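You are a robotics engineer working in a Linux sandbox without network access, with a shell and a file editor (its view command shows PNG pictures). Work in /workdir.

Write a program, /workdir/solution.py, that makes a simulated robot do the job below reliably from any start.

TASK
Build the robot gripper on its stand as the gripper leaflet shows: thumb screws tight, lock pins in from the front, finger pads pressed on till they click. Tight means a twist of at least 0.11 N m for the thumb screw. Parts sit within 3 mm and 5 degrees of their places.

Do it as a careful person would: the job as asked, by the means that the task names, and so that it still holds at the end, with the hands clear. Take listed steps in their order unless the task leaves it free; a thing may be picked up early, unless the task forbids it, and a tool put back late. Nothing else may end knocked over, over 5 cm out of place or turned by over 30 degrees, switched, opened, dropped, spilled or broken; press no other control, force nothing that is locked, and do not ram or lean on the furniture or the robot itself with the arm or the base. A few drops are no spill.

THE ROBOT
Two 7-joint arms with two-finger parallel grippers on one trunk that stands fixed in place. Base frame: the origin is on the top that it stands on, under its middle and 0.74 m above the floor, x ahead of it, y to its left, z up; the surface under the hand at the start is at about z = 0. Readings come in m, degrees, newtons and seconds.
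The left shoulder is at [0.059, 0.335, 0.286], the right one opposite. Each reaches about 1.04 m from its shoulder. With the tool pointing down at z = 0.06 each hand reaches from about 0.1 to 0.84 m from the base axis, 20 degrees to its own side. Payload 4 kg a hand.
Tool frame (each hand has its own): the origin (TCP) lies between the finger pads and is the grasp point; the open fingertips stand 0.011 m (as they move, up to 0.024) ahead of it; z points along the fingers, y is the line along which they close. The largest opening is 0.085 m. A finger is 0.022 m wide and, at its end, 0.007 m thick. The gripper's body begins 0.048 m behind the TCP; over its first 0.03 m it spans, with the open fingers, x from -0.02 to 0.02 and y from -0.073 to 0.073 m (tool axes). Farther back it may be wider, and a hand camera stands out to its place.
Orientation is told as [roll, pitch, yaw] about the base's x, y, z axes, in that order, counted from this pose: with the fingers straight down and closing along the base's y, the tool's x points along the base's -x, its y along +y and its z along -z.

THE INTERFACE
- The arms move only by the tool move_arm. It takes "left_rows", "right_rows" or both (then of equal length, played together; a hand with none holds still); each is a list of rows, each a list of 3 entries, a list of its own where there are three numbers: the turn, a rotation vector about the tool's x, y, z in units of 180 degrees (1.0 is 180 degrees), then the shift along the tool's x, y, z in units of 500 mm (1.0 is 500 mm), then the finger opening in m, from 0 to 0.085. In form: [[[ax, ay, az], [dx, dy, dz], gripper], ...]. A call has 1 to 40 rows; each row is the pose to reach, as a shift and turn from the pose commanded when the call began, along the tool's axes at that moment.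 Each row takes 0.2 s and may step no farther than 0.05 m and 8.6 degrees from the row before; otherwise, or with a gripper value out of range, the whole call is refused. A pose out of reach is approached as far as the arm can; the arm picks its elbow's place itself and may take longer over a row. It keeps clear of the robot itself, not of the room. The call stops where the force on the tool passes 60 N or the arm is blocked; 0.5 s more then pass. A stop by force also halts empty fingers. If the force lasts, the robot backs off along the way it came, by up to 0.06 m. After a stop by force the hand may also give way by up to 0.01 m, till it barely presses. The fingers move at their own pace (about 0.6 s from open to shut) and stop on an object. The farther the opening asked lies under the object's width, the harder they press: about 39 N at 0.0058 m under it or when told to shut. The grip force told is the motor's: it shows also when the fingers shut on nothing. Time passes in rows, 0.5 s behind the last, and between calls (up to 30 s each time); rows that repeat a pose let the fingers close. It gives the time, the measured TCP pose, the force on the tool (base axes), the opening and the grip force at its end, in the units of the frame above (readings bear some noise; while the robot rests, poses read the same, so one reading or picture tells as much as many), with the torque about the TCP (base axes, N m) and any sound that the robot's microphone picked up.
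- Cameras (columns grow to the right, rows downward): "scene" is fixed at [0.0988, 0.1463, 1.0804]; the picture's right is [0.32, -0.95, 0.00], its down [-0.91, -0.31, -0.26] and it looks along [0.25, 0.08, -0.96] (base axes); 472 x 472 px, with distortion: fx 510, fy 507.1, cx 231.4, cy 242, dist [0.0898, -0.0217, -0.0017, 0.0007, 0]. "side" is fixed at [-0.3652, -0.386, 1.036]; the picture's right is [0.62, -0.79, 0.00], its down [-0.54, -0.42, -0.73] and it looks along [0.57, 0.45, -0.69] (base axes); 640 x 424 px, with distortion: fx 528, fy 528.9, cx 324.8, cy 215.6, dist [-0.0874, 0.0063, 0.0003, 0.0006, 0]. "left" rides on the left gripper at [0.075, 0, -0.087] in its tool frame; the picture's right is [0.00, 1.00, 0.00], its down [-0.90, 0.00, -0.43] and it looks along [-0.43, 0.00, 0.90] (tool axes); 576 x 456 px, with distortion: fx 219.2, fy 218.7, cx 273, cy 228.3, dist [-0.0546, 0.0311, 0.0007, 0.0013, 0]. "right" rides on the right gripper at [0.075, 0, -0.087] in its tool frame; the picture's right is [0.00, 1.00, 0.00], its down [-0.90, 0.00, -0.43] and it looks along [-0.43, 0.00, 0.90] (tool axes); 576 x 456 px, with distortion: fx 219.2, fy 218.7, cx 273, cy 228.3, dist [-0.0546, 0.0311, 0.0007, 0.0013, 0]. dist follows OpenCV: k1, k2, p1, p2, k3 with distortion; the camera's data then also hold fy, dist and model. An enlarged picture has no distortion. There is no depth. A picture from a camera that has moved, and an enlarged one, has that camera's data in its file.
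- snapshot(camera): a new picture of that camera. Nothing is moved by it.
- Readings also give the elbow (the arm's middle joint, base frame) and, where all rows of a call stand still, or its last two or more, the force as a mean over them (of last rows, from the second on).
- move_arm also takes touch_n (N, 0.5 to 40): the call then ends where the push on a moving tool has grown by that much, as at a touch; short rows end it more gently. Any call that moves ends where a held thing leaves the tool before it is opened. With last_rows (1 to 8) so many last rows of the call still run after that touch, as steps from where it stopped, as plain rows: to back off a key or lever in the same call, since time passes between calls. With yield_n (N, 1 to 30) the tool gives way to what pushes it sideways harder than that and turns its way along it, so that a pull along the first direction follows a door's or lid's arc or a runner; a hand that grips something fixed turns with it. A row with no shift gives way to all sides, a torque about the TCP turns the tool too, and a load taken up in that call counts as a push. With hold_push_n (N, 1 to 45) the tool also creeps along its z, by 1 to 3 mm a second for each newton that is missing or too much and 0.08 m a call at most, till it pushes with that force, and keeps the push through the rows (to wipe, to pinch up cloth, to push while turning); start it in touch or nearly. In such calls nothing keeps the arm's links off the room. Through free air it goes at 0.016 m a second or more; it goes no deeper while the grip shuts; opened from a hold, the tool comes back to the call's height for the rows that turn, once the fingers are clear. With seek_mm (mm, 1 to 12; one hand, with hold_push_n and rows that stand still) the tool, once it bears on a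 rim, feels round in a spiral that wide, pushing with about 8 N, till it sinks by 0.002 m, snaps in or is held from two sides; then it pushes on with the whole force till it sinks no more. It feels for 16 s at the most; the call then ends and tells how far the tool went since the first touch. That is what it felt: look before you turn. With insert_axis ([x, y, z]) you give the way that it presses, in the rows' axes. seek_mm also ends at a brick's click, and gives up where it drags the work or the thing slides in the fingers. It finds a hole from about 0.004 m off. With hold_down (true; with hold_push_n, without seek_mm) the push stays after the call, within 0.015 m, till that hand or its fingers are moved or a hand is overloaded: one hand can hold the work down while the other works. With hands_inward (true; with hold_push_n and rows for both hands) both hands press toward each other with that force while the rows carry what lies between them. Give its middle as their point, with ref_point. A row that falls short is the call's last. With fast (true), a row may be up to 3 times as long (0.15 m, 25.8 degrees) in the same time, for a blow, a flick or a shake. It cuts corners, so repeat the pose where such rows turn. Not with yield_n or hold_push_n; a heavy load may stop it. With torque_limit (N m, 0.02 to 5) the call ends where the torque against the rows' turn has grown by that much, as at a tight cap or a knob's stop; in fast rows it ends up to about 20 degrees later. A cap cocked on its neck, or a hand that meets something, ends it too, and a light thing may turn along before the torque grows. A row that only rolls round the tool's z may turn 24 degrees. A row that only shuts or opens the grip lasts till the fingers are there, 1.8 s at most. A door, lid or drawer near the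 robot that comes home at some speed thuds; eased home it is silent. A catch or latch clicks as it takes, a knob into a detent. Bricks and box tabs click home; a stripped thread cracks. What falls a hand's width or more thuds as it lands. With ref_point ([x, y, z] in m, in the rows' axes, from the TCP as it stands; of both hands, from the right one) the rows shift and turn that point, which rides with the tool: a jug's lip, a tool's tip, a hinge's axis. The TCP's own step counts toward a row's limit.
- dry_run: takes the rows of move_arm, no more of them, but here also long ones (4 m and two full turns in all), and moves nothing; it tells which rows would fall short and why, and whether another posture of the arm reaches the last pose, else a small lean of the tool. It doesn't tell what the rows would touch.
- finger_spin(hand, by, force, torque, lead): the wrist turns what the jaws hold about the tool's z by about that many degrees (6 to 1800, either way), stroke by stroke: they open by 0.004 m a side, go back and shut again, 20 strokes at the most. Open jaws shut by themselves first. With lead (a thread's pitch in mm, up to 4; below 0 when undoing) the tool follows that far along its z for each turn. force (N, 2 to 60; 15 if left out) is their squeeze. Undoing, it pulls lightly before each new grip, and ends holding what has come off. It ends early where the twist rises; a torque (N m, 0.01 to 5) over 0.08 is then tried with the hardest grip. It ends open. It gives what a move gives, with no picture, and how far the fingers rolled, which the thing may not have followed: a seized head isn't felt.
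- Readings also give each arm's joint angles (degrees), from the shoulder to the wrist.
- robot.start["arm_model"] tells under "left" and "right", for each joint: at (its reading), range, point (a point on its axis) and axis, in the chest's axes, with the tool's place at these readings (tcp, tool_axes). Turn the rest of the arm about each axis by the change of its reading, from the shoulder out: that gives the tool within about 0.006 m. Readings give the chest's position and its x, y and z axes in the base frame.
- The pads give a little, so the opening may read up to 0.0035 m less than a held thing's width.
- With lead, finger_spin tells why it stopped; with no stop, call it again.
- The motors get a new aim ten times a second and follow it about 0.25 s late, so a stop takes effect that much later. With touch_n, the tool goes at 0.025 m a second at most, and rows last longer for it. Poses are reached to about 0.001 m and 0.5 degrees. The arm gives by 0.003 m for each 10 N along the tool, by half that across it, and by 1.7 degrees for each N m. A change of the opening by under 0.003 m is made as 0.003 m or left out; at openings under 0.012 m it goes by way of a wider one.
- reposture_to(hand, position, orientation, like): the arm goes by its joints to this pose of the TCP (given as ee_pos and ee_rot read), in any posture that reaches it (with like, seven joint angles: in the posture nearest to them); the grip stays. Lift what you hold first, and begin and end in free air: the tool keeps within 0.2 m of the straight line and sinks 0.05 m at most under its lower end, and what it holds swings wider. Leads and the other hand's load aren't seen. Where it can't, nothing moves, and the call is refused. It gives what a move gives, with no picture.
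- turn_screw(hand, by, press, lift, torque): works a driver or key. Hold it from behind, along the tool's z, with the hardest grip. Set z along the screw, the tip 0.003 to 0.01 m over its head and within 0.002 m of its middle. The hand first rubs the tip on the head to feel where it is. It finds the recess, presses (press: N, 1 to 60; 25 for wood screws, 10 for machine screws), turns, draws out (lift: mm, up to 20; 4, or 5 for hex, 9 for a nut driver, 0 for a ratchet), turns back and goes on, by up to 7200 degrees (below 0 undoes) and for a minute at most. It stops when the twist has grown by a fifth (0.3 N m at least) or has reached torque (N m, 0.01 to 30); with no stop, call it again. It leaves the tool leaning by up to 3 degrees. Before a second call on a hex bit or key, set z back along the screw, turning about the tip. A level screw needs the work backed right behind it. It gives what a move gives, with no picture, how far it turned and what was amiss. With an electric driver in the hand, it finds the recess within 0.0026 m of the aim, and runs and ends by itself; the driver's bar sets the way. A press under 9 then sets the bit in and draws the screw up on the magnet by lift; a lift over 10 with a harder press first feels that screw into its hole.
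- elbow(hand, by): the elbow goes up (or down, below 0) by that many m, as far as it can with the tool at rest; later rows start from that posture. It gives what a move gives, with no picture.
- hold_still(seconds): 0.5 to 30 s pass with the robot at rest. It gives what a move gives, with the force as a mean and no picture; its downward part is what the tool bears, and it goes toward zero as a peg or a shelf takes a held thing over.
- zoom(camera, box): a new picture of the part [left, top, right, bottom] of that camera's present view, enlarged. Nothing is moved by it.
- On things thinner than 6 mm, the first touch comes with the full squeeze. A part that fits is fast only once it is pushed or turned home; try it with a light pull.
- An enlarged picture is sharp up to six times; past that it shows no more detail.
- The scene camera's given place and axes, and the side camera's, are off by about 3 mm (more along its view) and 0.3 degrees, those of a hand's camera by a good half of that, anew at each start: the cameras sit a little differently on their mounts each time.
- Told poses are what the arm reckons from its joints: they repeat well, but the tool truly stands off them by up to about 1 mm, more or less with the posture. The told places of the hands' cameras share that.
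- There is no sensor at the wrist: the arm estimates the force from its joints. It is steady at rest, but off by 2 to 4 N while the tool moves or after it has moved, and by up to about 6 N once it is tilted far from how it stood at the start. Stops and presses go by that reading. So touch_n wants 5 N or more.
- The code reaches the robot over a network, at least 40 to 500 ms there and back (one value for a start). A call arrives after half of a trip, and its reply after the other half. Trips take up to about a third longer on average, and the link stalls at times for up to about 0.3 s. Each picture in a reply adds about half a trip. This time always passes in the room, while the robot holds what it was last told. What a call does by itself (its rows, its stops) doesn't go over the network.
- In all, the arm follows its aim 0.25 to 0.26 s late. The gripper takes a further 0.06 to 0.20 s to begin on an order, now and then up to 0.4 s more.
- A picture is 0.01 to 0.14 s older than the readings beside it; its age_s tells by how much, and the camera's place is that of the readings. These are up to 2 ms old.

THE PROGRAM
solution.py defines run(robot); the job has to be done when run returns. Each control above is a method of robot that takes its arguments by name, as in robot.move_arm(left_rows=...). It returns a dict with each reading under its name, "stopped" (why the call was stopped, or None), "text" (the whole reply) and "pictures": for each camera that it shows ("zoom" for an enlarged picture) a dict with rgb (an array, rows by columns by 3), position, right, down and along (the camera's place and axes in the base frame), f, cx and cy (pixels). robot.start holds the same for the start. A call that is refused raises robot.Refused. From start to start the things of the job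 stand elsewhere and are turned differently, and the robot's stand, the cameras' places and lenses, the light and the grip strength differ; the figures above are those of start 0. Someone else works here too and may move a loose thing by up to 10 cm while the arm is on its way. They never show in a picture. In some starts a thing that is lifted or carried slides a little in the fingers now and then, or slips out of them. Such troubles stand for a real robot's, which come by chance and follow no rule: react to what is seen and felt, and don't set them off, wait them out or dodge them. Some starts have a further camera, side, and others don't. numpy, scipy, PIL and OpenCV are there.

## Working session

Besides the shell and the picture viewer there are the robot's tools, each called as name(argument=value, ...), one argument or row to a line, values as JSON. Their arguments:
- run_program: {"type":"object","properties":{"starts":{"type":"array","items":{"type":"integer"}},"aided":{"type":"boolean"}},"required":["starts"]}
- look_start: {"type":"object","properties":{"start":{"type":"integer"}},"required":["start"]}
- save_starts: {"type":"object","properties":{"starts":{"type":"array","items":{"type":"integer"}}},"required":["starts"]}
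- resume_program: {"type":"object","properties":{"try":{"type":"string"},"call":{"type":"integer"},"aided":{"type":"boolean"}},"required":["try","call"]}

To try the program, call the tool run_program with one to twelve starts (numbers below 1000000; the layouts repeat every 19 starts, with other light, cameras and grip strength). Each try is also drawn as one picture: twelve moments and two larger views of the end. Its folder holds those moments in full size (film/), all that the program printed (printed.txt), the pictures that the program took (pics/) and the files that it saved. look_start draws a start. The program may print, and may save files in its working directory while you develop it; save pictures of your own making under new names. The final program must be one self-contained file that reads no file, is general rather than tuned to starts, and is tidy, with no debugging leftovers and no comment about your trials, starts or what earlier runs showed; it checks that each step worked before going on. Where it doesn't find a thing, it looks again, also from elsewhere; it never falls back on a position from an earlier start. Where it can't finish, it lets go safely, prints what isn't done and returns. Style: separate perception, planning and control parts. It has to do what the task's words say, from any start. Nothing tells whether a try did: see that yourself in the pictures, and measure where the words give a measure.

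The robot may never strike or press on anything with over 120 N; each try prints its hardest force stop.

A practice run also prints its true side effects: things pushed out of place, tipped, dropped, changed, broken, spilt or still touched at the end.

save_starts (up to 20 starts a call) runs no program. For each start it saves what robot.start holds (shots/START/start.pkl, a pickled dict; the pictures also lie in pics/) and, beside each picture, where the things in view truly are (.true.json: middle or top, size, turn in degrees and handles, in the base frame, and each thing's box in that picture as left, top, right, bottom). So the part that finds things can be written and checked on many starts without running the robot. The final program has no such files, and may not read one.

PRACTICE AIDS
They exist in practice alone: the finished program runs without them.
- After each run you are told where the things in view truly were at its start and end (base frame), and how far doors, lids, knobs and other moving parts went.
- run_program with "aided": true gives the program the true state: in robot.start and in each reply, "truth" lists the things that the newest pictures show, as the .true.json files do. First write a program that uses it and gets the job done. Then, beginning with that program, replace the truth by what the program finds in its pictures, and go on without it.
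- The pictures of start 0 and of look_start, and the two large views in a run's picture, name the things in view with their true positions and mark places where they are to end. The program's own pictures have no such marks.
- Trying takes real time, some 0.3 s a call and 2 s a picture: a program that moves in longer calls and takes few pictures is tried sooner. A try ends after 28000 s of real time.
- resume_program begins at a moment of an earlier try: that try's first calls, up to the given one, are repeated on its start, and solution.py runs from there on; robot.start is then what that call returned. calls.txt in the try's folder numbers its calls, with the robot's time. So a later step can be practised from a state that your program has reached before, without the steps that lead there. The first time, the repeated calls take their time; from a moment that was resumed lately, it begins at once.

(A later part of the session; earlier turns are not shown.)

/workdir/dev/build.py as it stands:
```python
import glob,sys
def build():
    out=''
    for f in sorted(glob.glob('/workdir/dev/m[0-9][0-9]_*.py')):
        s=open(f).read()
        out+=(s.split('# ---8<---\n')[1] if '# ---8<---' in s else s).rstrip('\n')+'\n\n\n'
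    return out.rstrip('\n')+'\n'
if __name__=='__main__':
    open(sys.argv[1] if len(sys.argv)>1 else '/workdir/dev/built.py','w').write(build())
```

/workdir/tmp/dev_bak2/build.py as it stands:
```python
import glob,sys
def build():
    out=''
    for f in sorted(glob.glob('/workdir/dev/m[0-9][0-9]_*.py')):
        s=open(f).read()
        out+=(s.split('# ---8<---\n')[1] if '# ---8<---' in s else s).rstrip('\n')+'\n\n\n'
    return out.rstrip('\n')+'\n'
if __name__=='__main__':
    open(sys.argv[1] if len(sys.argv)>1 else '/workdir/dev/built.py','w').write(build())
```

```bash
cd /workdir; ls dev; wc -l dev/m*.py; cat dev/sol; cat dev/devrun.py
```

```text
__pycache__
build.py
data.py
devrun.py
dims.py
ed.py
harness.py
lg
m00_base.py
m10_solid.py
m11_parts.py
m12_kinds.py
m20_view.py
m21_search.py
m22_scene.py
m30_kin.py
m31_room.py
m32_motion.py
m33_grasp.py
m40_arm.py
m41_hands.py
m42_handle.py
m50_job.py
meas.py
off.py
old_solid.py
old_view.py
ov
pic
raw
sol
xl.py
    87 dev/m00_base.py
   193 dev/m10_solid.py
   150 dev/m11_parts.py
   113 dev/m12_kinds.py
   195 dev/m20_view.py
   226 dev/m21_search.py
   286 dev/m22_scene.py
   100 dev/m30_kin.py
    90 dev/m31_room.py
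   158 dev/m32_motion.py
   313 dev/m33_grasp.py
   155 dev/m40_arm.py
   158 dev/m41_hands.py
   254 dev/m42_handle.py
   191 dev/m50_job.py
    77 dev/meas.py
  2746 total
#!/bin/bash
# usage: sol 'args for devrun.run'
printf "import sys; sys.path.insert(0,'/workdir/dev')\nimport devrun\ndef run(robot): devrun.run(robot,$1)\n" > /workdir/solution.py
"""dev only: runs the built program with logging, overlays, cached scenes and saved states"""
import os; os.environ['OPENBLAS_NUM_THREADS']='1'
import sys,re,json,pickle,time,io,traceback,importlib.util
sys.path.insert(0,'/workdir/dev')
import build; from harness import *
def load(name='built.py'):
    src=build.build(); spec=importlib.util.spec_from_loader('built',None); B=importlib.util.module_from_spec(spec)
    open(name,'w').write(src); sys.modules['built']=B; exec(compile(src,os.path.abspath(name),'exec'),B.__dict__); return B
def named(B): return {id(v):k for k,v in B.__dict__.items() if isinstance(v,(B.Kind,B.Shape))}
def save(B,job,robot,path):
    names=named(B)
    class P(pickle.Pickler):
        def persistent_id(s,o):
            if o is robot: return 'robot'
            if isinstance(o,(B.Relief,B.Site,B.Hold)): return 'none'
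            if isinstance(o,dict) and 'pictures' in o and o['pictures']: return ('reading',{k:v for k,v in o.items() if k not in('pictures','truth')})
            return names.get(id(o))
    with open(path,'wb') as f: P(f).dump(job)
def restore(B,robot,path):
    class U(pickle.Unpickler):
        def persistent_load(s,p): return p[1] if isinstance(p,tuple) else robot if p=='robot' else None if p=='none' else getattr(B,p)
    return U(open(path,'rb')).load()
def fmt(x):
    if isinstance(x,np.ndarray) and x.shape==(4,4):
        from scipy.spatial.transform import Rotation
        return '<'+' '.join(f'{v*1000:.2f}' for v in x[:3,3])+' | '+' '.join(f'{v:.1f}' for v in Rotation.from_matrix(x[:3,:3]).as_rotvec(degrees=True))+'>'
    if isinstance(x,(float,np.floating)): return f'{x:.4g}'
    return str(x)
def dumper(B,robot):
    import cv2
    names=named(B); os.makedirs('dump',exist_ok=True); count=[0]
    class P(pickle.Pickler):
        def persistent_id(s,o):
            if isinstance(o,B.View): return ('view',o.n)
            if isinstance(o,B.Shape) and id(o) not in names and hasattr(o,'tenths'): return ('hand',o.tenths)
            return names.get(id(o))
    hs=B._hand_shape
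    def hand(t): s=hs(t); s.tenths=t; return s
    B._hand_shape=hand
    def dump(tag,views,data):
        for v in views:
            if not os.path.exists(f'dump/view{v.n}.pkl'):
                with open(f'dump/view{v.n}.pkl','wb') as f: P(f).dump((cv2.imencode('.png',v.rgb)[1],v.f,v.centre,v.camera,v.blockers))
        count[0]+=1
        with open(f'dump/{views[-1].n:04d}_{count[0]:04d}_{tag}.pkl','wb') as f: P(f).dump(data)
    return dump
def undump(B,path):
    import cv2
    d=os.path.dirname(path)
    class U(pickle.Unpickler):
        def persistent_load(s,p):
            if not isinstance(p,tuple): return getattr(B,p)
            if p[0]=='hand': return B._hand_shape(p[1])
            png,f,c,cam,bl=U(open(f'{d}/view{p[1]}.pkl','rb')).load(); rgb=cv2.imdecode(png,1)
            v=B.View({'rgb':rgb,'f':f,'cx':c[0],'cy':c[1]},cam,bl); v.rgb=rgb; v.n=p[1]; return v
    return U(open(path,'rb')).load()
def instrument(B,robot,overlays=True):
    dump=dumper(B,robot) if overlays else lambda *a:None
    import cv2
    B.note=lambda *w: robot.say('  *',*map(fmt,w))
    init=B.View.__init__
    def vinit(s,picture,*a,**k): init(s,picture,*a,**k); s.n=robot.n; s.rgb=picture['rgb'] if overlays else None
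    B.View.__init__=vinit
    os.makedirs('ov',exist_ok=True)
    def overlay(shape,T,views,tag):
        if not overlays: return
        v=views[-1]; im=v.rgb[...,::-1].copy(); eye=B.place(B.inverse(T),v.eye); p,a,w=shape.outline(eye,shape.edges_facing(eye)); P=B.place(T,p); P=P[v.open_to(P)]
        for q in v.project(P)[0]: cv2.circle(im,(int(q[0]*16),int(q[1]*16)),13,(255,0,255),-1,cv2.LINE_AA,4)
        cv2.putText(im,f'{v.n} {tag}',(4,16),0,0.55,(0,255,255),1,cv2.LINE_AA); cv2.imwrite(f'ov/{v.n:04d}_{tag.split()[0]}.jpg',im)
    m=B.Scene.measure
    def measure(s,shape,T,views,*a,**k):
        f=m(s,shape,T,views,*a,**k); name=next((x.name for x in B.STEPS if x.shape is shape),'housing').split()[-1]
        robot.say(f'  . {name} n={len(views)} e={f.edges:.2f} p={f.paint:.2f} s={f.seen:.2f} by',fmt(B.inverse(T)@f.pose)); overlay(shape,f.pose,views,f'{name} {f.score:.2f}')
        dump(name,views,dict(shape=shape,T=T,views=views,args=a[:1],found=f.pose,others=[(x,P) for x,P in s.near(B.place(T,shape.middle),shape.radius+0.08,a[1] if len(a)>1 else ()) if P is not T])); return f
    B.Scene.measure=measure
    ch=B.Handling.check_hold
    def check_hold(s,*a,**k):
        before,old=s.hold,s.held; pic=s._picture; got=[]
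        s._picture=lambda: (got.append(pic()),got[-1])[1]
        try: ch(s,*a,**k)
        finally: del s._picture
        d=B.apart(s.held,old); h=got[-1]
        if not s.seen or d[0]>1e-9: robot.say('  . held',None if not s.seen else fmt(s.held@B.inverse(old))+(' True' if d[0]>0.001 or d[1]>2 else ''))
        overlay(s.kind.shape,h.tool@s.held,[h.view],'held')
        dump('held_'+s.kind.name.split()[-1],[before.view,h.view],dict(kind=s.kind,before=before,hold=h,expected=old,result=s.held,seen=s.seen))
    B.Handling.check_hold=check_hold
    mf=B.Scene.misfit
    def misfit(s,part,number,views):
        r=mf(s,part,number,views); name=part.kind.name.split()[-1]
        for v in views: overlay(part.kind.shape,part.pose,[v],f'misfit {name}')
        dump('misfit_'+name,views,dict(kind=part.kind,number=number,views=views,scene=s,part=part)); return r
    B.Scene.misfit=misfit
    B.print=lambda *a: (print(*[re.sub(r'; the commanded pose.*?one','',x) for x in a]),robot.say('!!',*a))
    pl=B.Transfers.plan
    def plan(s,part,*a,**k):
        t=time.process_time(); r=pl(s,part,*a,**k); v,w=r[:2]
        robot.say(f'== plan {part.kind.name} {v.hand} w={v.width*1000:.1f} tilt {B.angle(v.tool[:3,2],-B.Z):.0f}>{B.angle(w.tool[:3,2],-B.Z):.0f} to={'bench' if r[2] is None else 'seat' if r[2].push else 'holder'} grip',fmt(v.grip),f'{time.process_time()-t:.1f}s'); return r
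    B.Transfers.plan=plan
def run(robot,cached=True,until=None,overlays=True,resume=None):
    B=load(); start=int(re.search(r'start(\d+)',os.getcwd()).group(1)); t0=time.process_time()
    first=int(re.search(r'state_(\d+)',resume).group(1)) if resume else 0
    robot=Proxy(robot,first); instrument(B,robot,overlays)
    job=restore(B,robot,resume) if resume else B.Job(robot)
    if not hasattr(job.scene,'refuted'): job.scene.refuted=[]
    if resume:
        job.handling=None
        for a in job.shop.arms.values(): a.snaps=0
    class Enough(BaseException): pass
    fp=B.Job.fit_part
    def fit_part(s,kind,number,*a,**k):
        if until and (kind.name,number)==until: raise Enough
        save(B,s,robot,f'state_{robot.n}.pkl'); robot.say(f'==== {kind.name} {number} (state_{robot.n}) cpu {time.process_time()-t0:.0f}')
        return fp(s,kind,number,*a,**k)
    B.Job.fit_part=fit_part
    def prepare(s):
        if resume: s.shop.motions.furnish(s.scene); return
        sc=s.scene
        for a in s.shop.arms.values(): a.calibrate()
        sc.housing,sc.leaflet,sc.boards,P=pickle.load(open(f'/workdir/tmp/scene{start%19}.pkl','rb')); sc.parts=[B.Part(B.STEPS[k],T) for k,T in P]
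        s.shop.motions.furnish(sc)
    if cached or resume: B.Job.prepare=prepare
    try:
        if hasattr(job,'work'): job.work()
        else: job.prepare(); job.build()
    except Enough: pass
    except Exception: print(traceback.format_exc()[-900:]); robot.say(traceback.format_exc())
    print(f'calls {robot.n} cpu {time.process_time()-t0:.0f}')
```

```bash
cd /workdir; cat dev/m00_base.py dev/m12_kinds.py dev/m22_scene.py
```

```text
"""Builds the robot gripper on its stand, step by step as its leaflet shows.

The file has five parts: geometry and the shapes of the things, perception
(finding those shapes in pictures), planning (grasps, postures, paths), control
(the robot's calls) and the job itself. Poses are 4 x 4 matrices in the base
frame and lengths are in metres, unless a name or a comment says otherwise.
"""
import copy
import functools
import itertools

import cv2
import numpy as np
from scipy.spatial import ConvexHull
from scipy.spatial.transform import Rotation

cv2.setNumThreads(1)

# ============================================================================
# Geometry
# ============================================================================

MM = 0.001
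X, Y, Z = np.eye(3)
HANDS = ("left", "right")
TOOL_DOWN = np.diag([-1.0, 1.0, -1.0])


def note(*words):
    pass


def unit(v):
    v = np.asarray(v, float)
    return v / np.maximum(np.linalg.norm(v, axis=-1, keepdims=True), 1e-12)


def turn(axis, degrees):
    return Rotation.from_rotvec(unit(axis) * np.radians(degrees)).as_matrix()


def pose(position=(0, 0, 0), rotation=None):
    T = np.eye(4)
    T[:3, 3] = position
    if rotation is not None:
        T[:3, :3] = rotation
    return T


def inverse(T):
    return pose(-T[:3, :3].T @ T[:3, 3], T[:3, :3].T)


def place(T, points):
    return np.asarray(points) @ T[:3, :3].T + T[:3, 3]


def shifted(T, offset):
    """The pose moved by an offset given in the base frame."""
    return pose(T[:3, 3] + offset, T[:3, :3])


def rotvec(R):
    return Rotation.from_matrix(R).as_rotvec()


def angle(a, b):
    return np.degrees(np.arccos(np.clip(unit(a) @ unit(b), -1, 1)))


def apart(A, B):
    """Distance and angle (degrees) between two poses."""
    return (np.linalg.norm(A[:3, 3] - B[:3, 3]),
            np.degrees(np.linalg.norm(rotvec(A[:3, :3].T @ B[:3, :3]))))


def between(A, B, share):
    spin = Rotation.from_rotvec(rotvec(A[:3, :3].T @ B[:3, :3]) * share).as_matrix()
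    return pose(A[:3, 3] + (B[:3, 3] - A[:3, 3]) * share, A[:3, :3] @ spin)


def heading(v):
    return np.degrees(np.arctan2(v[1], v[0]))


def wrap(degrees):
    return (degrees + 180) % 360 - 180
from m11_parts import *
# ---8<---
class Kind:
    """A kind of part: its shape, where it may be gripped and where it belongs.

    Every part goes in along its own -z. turns: how many times it matches itself round z.
    pinches: (box in mm, closing axis, cost). seats: its places, seen from the housing.
    host: the kind that receives it. travel: how far it goes in (mm). push: the force for that.
    falls: the last bit of that way (mm), which it may go by its weight; snaps: the bit that takes the force.
    """

    def __init__(self, name, shape, turns, pinches, seats, host, travel, push, falls=0, snaps=0):
        self.name, self.shape, self.turns, self.pinches, self.seats = name, shape, turns, pinches, seats
        self.host, self.travel, self.push, self.falls, self.snaps = host, travel * MM, push, falls * MM, snaps * MM
        self.likenesses = np.array([pose(rotation=turn(Z, 360 * n / turns)) for n in range(turns)])

    def rests(self):
        """The ways it can lie on a flat top: (its up direction, the angle at which it tips), upright first."""
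        low, high = self.shape.corners.min(0), self.shape.corners.max(0)
        cloud = low + (high - low) * np.random.default_rng(0).random((20000, 3))
        weight = cloud[self.shape.filled(cloud)].mean(0) * ([0, 0, 1] if self.turns > 1 else 1)
        planes, found = Solid(self.shape.corners / MM, "steel").planes, []
        heights = -(planes[:, :3] @ weight + planes[:, 3])
        for normal, height in zip(planes[:, :3], heights):
            lean = planes[:, :3] @ normal
            room = (heights - height * lean) / np.sqrt(np.maximum(1 - lean ** 2, 1e-12))
            tips = np.degrees(np.arctan2(room[lean < 0.9999].min(), height))
            if tips > 2 and all(angle(S[:3, :3] @ -normal, up) > 12 for S in self.likenesses for up, _ in found):
                found.append((-normal, tips))
        return sorted(found, key=lambda rest: (rest[0][2] < 0.99, -rest[1]))

    def ways_to_lie(self):
        """Up directions in three groups: the usual ones, the other steady ones, and all the rest."""
        usual = [up for up, tips in self.rests
                 if self.turns > 2 or tips > 0.9 * max(t for _, t in self.rests) or (up[2] > 0.99 and tips > 10)]
        ups = [*usual, *[up for up, _ in self.rests if all(up is not other for other in usual)]]
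        for up in directions(70):
            if all(angle(S[:3, :3] @ up, other) > 14 for S in self.likenesses for other in ups):
                ups.append(up)
        return usual, ups[len(usual):len(self.rests)], ups[len(self.rests):]

    def levelled(self, T, within=4):
        """The pose turned to lie exactly in one of the steady ways, if it nearly does."""
        ups = [T[:3, :3] @ S[:3, :3] @ up for up, _ in self.rests for S in self.likenesses]
        up, middle = max(ups, key=lambda v: v[2]), place(T, self.shape.middle)
        spin = Rotation.align_vectors([Z], [up])[0].as_matrix()
        return pose(middle + spin @ (T[:3, 3] - middle), spin @ T[:3, :3]) if angle(up, Z) < within else None

    def lying(self, up, yaw=0.0, at=(0, 0, 0)):
        """Its pose when it lies with that direction up, its middle over a point of the top."""
        R = turn(Z, yaw) @ Rotation.align_vectors([Z], [up])[0].as_matrix()
        middle = R @ self.shape.middle
        return pose(np.array(at) - [middle[0], middle[1], (self.shape.corners @ R.T)[:, 2].min()], R)

    def most_like(self, T, other):
        """The one of a pose's likenesses that is turned least from another pose."""
        if self.turns >= 24:
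            x = T[:3, :3].T @ other[:3, 0]
            return T @ pose(rotation=turn(Z, heading(x)))
        return min(T @ self.likenesses, key=lambda S: apart(S, other)[1])


def seat(x, y, z, yaw=0):
    return pose(np.array([x, y, z]) * MM, turn(Z, yaw))


def seat_pair(x, y, z):
    """A seat on the left and its mirror image, turned by half a turn."""
    return [seat(-x, y, z), seat(x, y, z, 180)]


HOUSING, BOARD, CRADLE = housing_shape(), board_shape(), cradle_shape()
HOLDERS = Shape(BOARD.pieces[1:])
LEAFLET = leaflet_shape((0, 0), (134, 265), (193, 0))
LOWEST_PANELS = leaflet_shape((0, 0), (45.5, 90), (46.5, 90), (1, 0))
HOUSING_TOP = 0.07

PINION = Kind("pinion", pinion_shape(), 12,
              [((14, 3, (11, 23.3)), 0, 0), ((27, 3, (0, 11)), 0, 2)],
              [seat(0, 0, -11.8)], None, 12.5, 8)
RACK = Kind("rack", rack_shape(), 1,
            [((11.9, 15, (11.5, 35)), 0, 0), ((11, 15.9, (11.5, 35)), 1, 0.5)],
            seat_pair(35, 0, -11.8), None, 12, 8)
COVER = Kind("cover", cover_shape(), 2,
             [(((x - 11, x + 11), 54, (0, 4.8)), 1, abs(x) / 40) for x in (0, -30, 30)],
             [seat(0, 0, 0)], None, 24, 8, 6)
SCREW = Kind("thumb screw", screw_shape(), 24,
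             [((19.9, 3, (23, 34.5)), 0, 0)],
             seat_pair(64, 0, -6.2), COVER, 11, 5, 5)
FINGER = Kind("finger", finger_shape(), 1,
              [(((2, 21), 18.8, (36, 50)), 1, 0), (((11, 18.9), 13, (50.2, 67.5)), 0, 0.5),
               ((20, 25.8, (2, 23)), 1, 1)],
              seat_pair(35, 0, 5.3), RACK, 19, 10)
PIN = Kind("lock pin", pin_shape(), 24,
           [((12.8, 3, (1, 15)), 0, 0)],
           [seat(x, -13, 14.85) @ pose(rotation=turn(X, 90)) for x in (-35, 35)], FINGER, 27, 9, snaps=3)
PAD = Kind("finger pad", pad_shape(), 2,
           [((14.7, 18, (2, 20.5)), 0, 0), ((12, 20.9, (2, 20.5)), 1, 0.2)],
           seat_pair(20.05, 0, 55.5), FINGER, 18, 32, snaps=3)
SENSOR = Kind("sensor", sensor_shape(), 2,
              [((12, 8, (20, 39)), 0, 0), ((10, 10, (20, 39)), 1, 0.3)],
              seat_pair(62, -32.9, -24.7), None, 15, 8)
CAMERA = Kind("wrist camera", camera_shape(), 1,
              [((43.7, 17, (2, 20)), 0, 0), ((40, 19.9, (2, 20)), 1, 0.5),
               ((17.9, (1.5, 8.5), (-15, -1)), 0, 1.5), *[((x, 17, (0, 22.2)), 2, 2) for x in ((-21, -10), (10, 21))]],
              [seat(0, -37.9, -9.8)], None, 16, 8)
STEPS = (PINION, RACK, COVER, SCREW, FINGER, PIN, PAD, SENSOR, CAMERA)
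JAW_PARTS, PITCH_RADIUS, BACKLASH = (RACK, FINGER, PIN, PAD), 0.012, 0.001
HOLDER_SEATS = {PIN: seat(-79, -58, 25.8) @ pose(rotation=turn(X, 90.9)), SCREW: seat(30, 4, 9.5),
                SENSOR: seat(82, 4, 8), COVER: seat(30, 68, 16)}
CRADLE_SEATS = [seat(0, -65, 24), seat(0, -55, 24, 180)]
from m21_search import *
# ---8<---
SURE, LIKELY = 0.6, 0.4


class Part:
    """One part; once it is fitted, it has the number of its seat. clicked tells that it was heard to snap on."""

    def __init__(self, kind, T):
        self.kind, self.pose, self.number, self.clicked = kind, T, None, False

    @property
    def middle(self):
        return place(self.pose, self.kind.shape.middle)


class Seat:
    """A place that a part is put into: an offset from the pose of a shape that can be measured.

    host is the part that has this shape, if it is one; push is the force with which it goes home.
    """

    def __init__(self, shape, base, offset, push, host=None):
        self.shape, self.base, self.offset, self.push, self.host = shape, base, offset, push, host

    @property
    def pose(self):
        return self.base @ self.offset

    def holds(self, part):
        """Whether a part is in this place, wholly or partly."""
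        offset = inverse(self.pose) @ part.pose
        return (np.hypot(*offset[:2, 3]) < 0.005 and -0.004 < offset[2, 3] < part.kind.travel
                and angle(offset[:3, 2], Z) < 15)


class Scene:
    """All that has been found on the bench.

    closed tells how far the jaws have slid inward; refuted holds the parts that weren't where they seemed to be.
    """

    def __init__(self, robot_stand):
        self.robot_stand, self.housing, self.leaflet, self.boards, self.parts = robot_stand, None, None, [], []
        self.closed, self.refuted = 0.0, []

    def things(self, without=(), board=BOARD):
        """(shape, pose) pairs of all that is known, but for some parts."""
        fixed = [(self.robot_stand, pose()), (HOUSING, self.housing), (LEAFLET, self.leaflet),
                 *[(board, T) for T in self.boards], *[(CRADLE, T) for T in self.boards[:1]]]
        return ([(shape, T) for shape, T in fixed if T is not None]
                + [(part.kind.shape, part.pose) for part in self.parts if part not in without])

    def near(self, point, reach, without=()):
        return [(shape, T) for shape, T in self.things(without)
                if np.linalg.norm(place(T, shape.middle) - point) < reach + shape.radius]

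    @property
    def area(self):
        """The part of the bench that belongs to this job: middle and half size."""
        return self.housing[:2, 3] + [0, 0.04], np.array([0.38, 0.55])

    def missing(self, kind):
        return len(kind.seats) - sum(part.kind is kind for part in self.parts)

    def loose(self, kind):
        return [part for part in self.parts if part.kind is kind and part.number is None]

    def fitted(self, kind, number):
        return next((part for part in self.parts if part.kind is kind and part.number == number), None)

    def home(self, kind, number):
        """The pose of a fitted part, as the jaws stand now."""
        if kind is PINION:
            return self.housing @ kind.seats[0] @ pose(rotation=turn(Z, np.degrees(self.closed / PITCH_RADIUS)))
        return self.housing @ pose(X * self.closed * (1 - 2 * number) * (kind in JAW_PARTS)) @ kind.seats[number]

    def slide_jaws(self, closed):
        self.closed = closed
        for part in self.parts:
            if part.number is not None:
                part.pose = self.home(part.kind, part.number)

    def seat(self, kind, number):
        """One of the places where a kind of part belongs."""
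        host = kind.host and self.fitted(kind.host, number % len(kind.host.seats))
        shape, base = (host.kind.shape, host.pose) if host else (HOUSING, self.housing)
        return Seat(shape, base, inverse(base) @ self.home(kind, number), kind.push, host)

    def holders(self, kind):
        """The places on the boards that are made to hold a kind of part."""
        if kind is CAMERA:
            return [Seat(CRADLE, board, offset, 0) for board in self.boards[:1] for offset in CRADLE_SEATS]
        return [Seat(HOLDERS, board, HOLDER_SEATS[kind], 0) for board in self.boards if kind in (PIN, SCREW, SENSOR)]

    def holder_of(self, part):
        return next((holder for holder in self.holders(part.kind) if holder.holds(part)), None)

    def find_housing(self, overheads):
        found = search(HOUSING, fixture_stances(HOUSING_TOP, range(-30, 31, 3)), overheads,
                       (np.array([0.35, 0.1]), np.array([0.35, 0.7])), 1, self.things())
        if found and found[0].score > 0.5:
            self.housing = found[0].pose

    def find_fixtures(self, overheads):
        """Measures the housing better and looks for the boards and the leaflet, if they aren't known yet."""
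        self.housing = fit(HOUSING, self.housing, views_of(HOUSING, self.housing, overheads, 8),
                           (2, 2, 0.2, 0.02, 0.02, 1)).pose
        if len(self.boards) < 2:
            found = search(BOARD, fixture_stances(0, range(-46, 47, 2)), overheads, self.area,
                           2 - len(self.boards), self.things())
            self.boards = sorted(self.boards + [s.pose for s in found if s.score > LIKELY], key=lambda T: T[1, 3])
        if self.leaflet is None:
            behind = self.housing[:2, 3] + [0.22, 0], np.array([0.16, 0.3])
            found = search(LOWEST_PANELS, fixture_stances(0, range(-30, 31)), overheads, behind, 1, self.things())
            if found and found[0].score > 0.3:
                slides = np.array([found[0].pose @ pose(x * X) for x in np.arange(-0.2, 0.2, 0.002)])
                self.leaflet = slides[np.argmax(sum(o.without([]).rate(LOWEST_PANELS, slides) for o in overheads))]

    def forget(self, part):
        self.parts = [other for other in self.parts if other is not part]
        self.refuted.append(part)

    def accept(self, kind, sightings, least):
        """Adds the best sightings as missing parts; one counts less where such a part has been refuted."""
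        def merit(s):
            middle = place(s.pose, kind.shape.middle)
            return s.score - 0.1 * sum(part.kind is kind and np.linalg.norm(part.middle - middle) < 0.015
                                       for part in self.refuted)

        for s in sorted(sightings, key=merit, reverse=True):
            free = all(overlap(kind.shape, s.pose, part.kind.shape, part.pose) < 0.15 for part in self.parts)
            if merit(s) > least and free and self.missing(kind):
                self.parts.append(Part(kind, s.pose))
                note("found", kind.name, s.score, s.pose)

    def find_in_holders(self, overheads):
        for (kind, held_at), board in itertools.product(HOLDER_SEATS.items(), self.boards):
            guess = board @ held_at
            views = views_of(kind.shape, guess, overheads)
            if views and self.missing(kind):
                self.accept(kind, [fit(kind.shape, guess, views, (1.5, 1.5, 0.5, 1, 1, 1), None,
                                       self.near(guess[:3, 3], 0.05), 1.5 * MM)], 0.45)

    def find_in_seats(self, kind, views):
        for number in range(len(kind.seats)):
            part = Part(kind, self.home(kind, number))
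            if self.missing(kind) and not self.fitted(kind, number) and self.misfit(part, number, views) is not None:
                self.parts.append(part)

    def find_loose(self, kind, overheads, area, rounds=2, on_housing=False):
        """Adds the kind's parts that are seen for sure and gives the doubtful finds.

        The first round tries the usual ways to lie, the second all steady ones, the third any way.
        """
        doubtful, level = [], HOUSING_TOP if on_housing else 0.004
        for ups in kind.ways_to_lie[:rounds]:
            if ups and self.missing(kind):
                others = [(shape, T) for shape, T in self.things(board=HOLDERS)
                          if not (on_housing and shape in (HOUSING, COVER.shape))]
                found = search(kind.shape, stances_of(kind, ups, overheads[0].cell, level), overheads, area,
                               self.missing(kind) + 1, others, (-14 if on_housing else -4, 22), 5)
                self.accept(kind, found, SURE)
                doubtful += found
        return [s for s in distinct(kind.shape, doubtful) if all(s.pose is not part.pose for part in self.parts)]

    def measure(self, shape, T, views, spread, without=(), reach=2 * MM):
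        """Fits a thing anew, with all else that is known hiding it."""
        others = [(s, P) for s, P in self.near(place(T, shape.middle), shape.radius + 0.08, without) if P is not T]
        return fit(shape, T, views, spread, None, others, reach)

    def measure_seat(self, seat, views, without=()):
        spread = (1, 1, 0.6, 0.5, 0.5, 1) if seat.host else (1, 1, 0.6, 0.1, 0.1, 0.3)
        found = self.measure(seat.shape, seat.base, views, spread, [*without, seat.host], 1.5 * MM)
        if found.edges > 0.4:
            seat.base = found.pose

    def remeasure(self, part, views, reach=2.5 * MM):
        """Corrects a loose part's pose from close pictures; false if they don't show it there."""
        kind, held = part.kind, self.holder_of(part)
        found = self.measure(kind.shape, part.pose, views, (2, 2, 1, 2, 2, 4), [part], reach)
        level = kind.levelled(found.pose, 9)
        if held:
            straight = self.measure(kind.shape, part.pose, views, (2, 2, 1, 0.3, 0.3, 0.3), [part], reach)
            found = straight if straight.score > found.score - 0.1 else found
        elif level is not None:
            flat = self.measure(kind.shape, level, views, (2, 2, 1, 0.05, 0.05, 4), [part], 1 * MM)
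            found = flat if flat.score > found.score - 0.04 else found
        if found.score > 0.45:
            part.pose = found.pose
        return found.score > 0.45

    def board_drag(self, point, view, drag):
        """How far the board at a point has gone along with a drag."""
        board = min(self.boards, key=lambda T: np.linalg.norm(T[:3, 3] - point))
        fits = [fit(BOARD, shifted(board, drag * share), [view], (3, 3, 0.1, 0.02, 0.02, 2), pose(point), (), 3 * MM)
                for share in (0, 0.5, 1)]
        best = max(fits, key=lambda s: s.edges + 0.15 * (s is fits[0]))
        return (place(best.pose @ inverse(board), point) - point) @ unit(drag)

    def anchored(self, view):
        """A picture of the housing, its camera moved so that it shows the housing just where that is known to be."""
        found = self.measure(HOUSING, self.housing, [view], (1.5, 1.5, 1, 0.1, 0.1, 0.3))
        return view.moved(self.housing @ inverse(found.pose)) if found.edges > 0.4 else view

    def measure_jaws(self, views):
        """Finds how far the jaws have slid, from the topmost parts on them."""
        shifts = []
        for number in (0, 1):
            part = self.fitted(FINGER, number) or self.fitted(RACK, number)
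            if part and not any(self.seat(FINGER, number).holds(finger) for finger in self.loose(FINGER)):
                guesses = [part.pose @ pose(X * shift * MM) for shift in (0, 3, -3, 6, -6)]
                found = fit_from_many(part.kind.shape, guesses, views, (3, 0.3, 0.5, 1, 1, 1), part.pose,
                                      self.near(part.middle, 0.1, [part]), 1.5 * MM, 0.5)
                if found.edges > 0.4:
                    shifts.append((place(found.pose, part.kind.shape.middle) - part.middle) @ part.pose[:3, 0])
        if shifts:
            self.slide_jaws(self.closed + np.mean(shifts))

    def misfit(self, part, number, views):
        """How a part stands off its seat, in the seat's frame; None if it isn't seen there."""
        kind, home = part.kind, self.home(part.kind, number)
        lifts = [pose(Z * height) for height in np.arange(0, kind.travel + 0.004, 0.004)]
        slides = {RACK: [pose(X * shift * MM) for shift in (0, 3, -3)],
                  PINION: [pose(rotation=turn(Z, yaw)) for yaw in (0, 10, -10)]}.get(kind, [pose()])
        others = self.near(home[:3, 3], kind.shape.radius + 0.1, [part])
        found = max((fit(kind.shape, home @ lift @ slide, views, (2 if kind is RACK else 0.7, 0.7, 3, 1.5, 1.5, 4),
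                         home @ lift, others, 1.5 * MM) for lift in lifts for slide in slides), key=lambda s: s.score)
        note("seated", kind.name, found.edges, found.paint, found.seen)
        if found.edges < 0.55 or found.paint < 0.5:
            return None
        part.pose = kind.most_like(found.pose, home)
        return inverse(home) @ part.pose


class Hold:
    """A picture of a part in the fingers, with the tool's pose and the things that may hide the part.

    held is the part's pose in the tool's frame.
    """

    def __init__(self, shape, held, view, tool, others):
        self.shape, self.held, self.view, self.tool, self.others = shape, held, view, tool, others

    @property
    def pose(self):
        return self.tool @ self.held

    def matches(self, before):
        """Whether most of the part's cross edges lie about its outline just as they did in an earlier picture."""
        eye = place(inverse(self.pose), self.view.eye)
        chosen = self.shape.edges_facing(eye)
        for hold in (before, self):
            chosen = chosen[hold.view.open_to(place(hold.pose, self.shape.edges[chosen, :3]), hold.others)]
        if len(chosen) < 6:
            return False
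        points, along, weight = self.shape.outline(eye, chosen)
        (old, was, _), (new, now, way) = (
            hold.view.matches(place(hold.pose, points), along @ hold.pose[:3, :3].T, 0.8 * MM) for hold in (before, self))
        weight = weight * (way @ self.view.camera[:3, 1]) ** 2
        both = saturate(np.minimum(was[:, :, None], now[:, None])) * (np.abs(old[:, :, None] - new[:, None]) < 0.25 * MM)
        note("like", weight @ both.max((1, 2)) / max(weight @ saturate(was).max(1), 4.0))
        return weight @ both.max((1, 2)) > 0.7 * max(weight @ saturate(was).max(1), 4.0)

    def _fit(self, guesses, spread, reach):
        return fit_from_many(self.shape, [self.tool @ guess for guess in guesses], [self.view], spread,
                             self.tool @ pose((0, 0, 0.012)), self.others, reach, 0.8)

    def refine(self):
        """Corrects the pose of a part that sits about as expected."""
        found = self._fit([self.held], (0.5, 0.15, 0.4, 0.25, 0.8, 0.25), 0.8 * MM)
        self.held = inverse(self.tool) @ found.pose
        return found.score

    def follow(self, before):
        """Finds the pose of a part that has slid since an earlier picture; false if it isn't seen."""
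        pivot = pose((0, 0, 0.012))
        guesses = [pose((x * MM, 0, z * MM)) @ pivot @ pose(rotation=turn(Y, a)) @ inverse(pivot) @ self.held
                   for a in (0, 12, -12, 25, -25) for x, z in ((0, 0), (0, 4), (4, 0), (-4, 0), (0, -4), (0, 9))]
        score = self.refine()
        if self.matches(before):
            return True
        slid = self._fit(guesses, (4, 0.3, 4, 1, 10, 1), 3 * MM)
        if slid.score > max(0.35, score + 0.05):
            self.held = inverse(self.tool) @ slid.pose
        return max(score, slid.score) > 0.35
```

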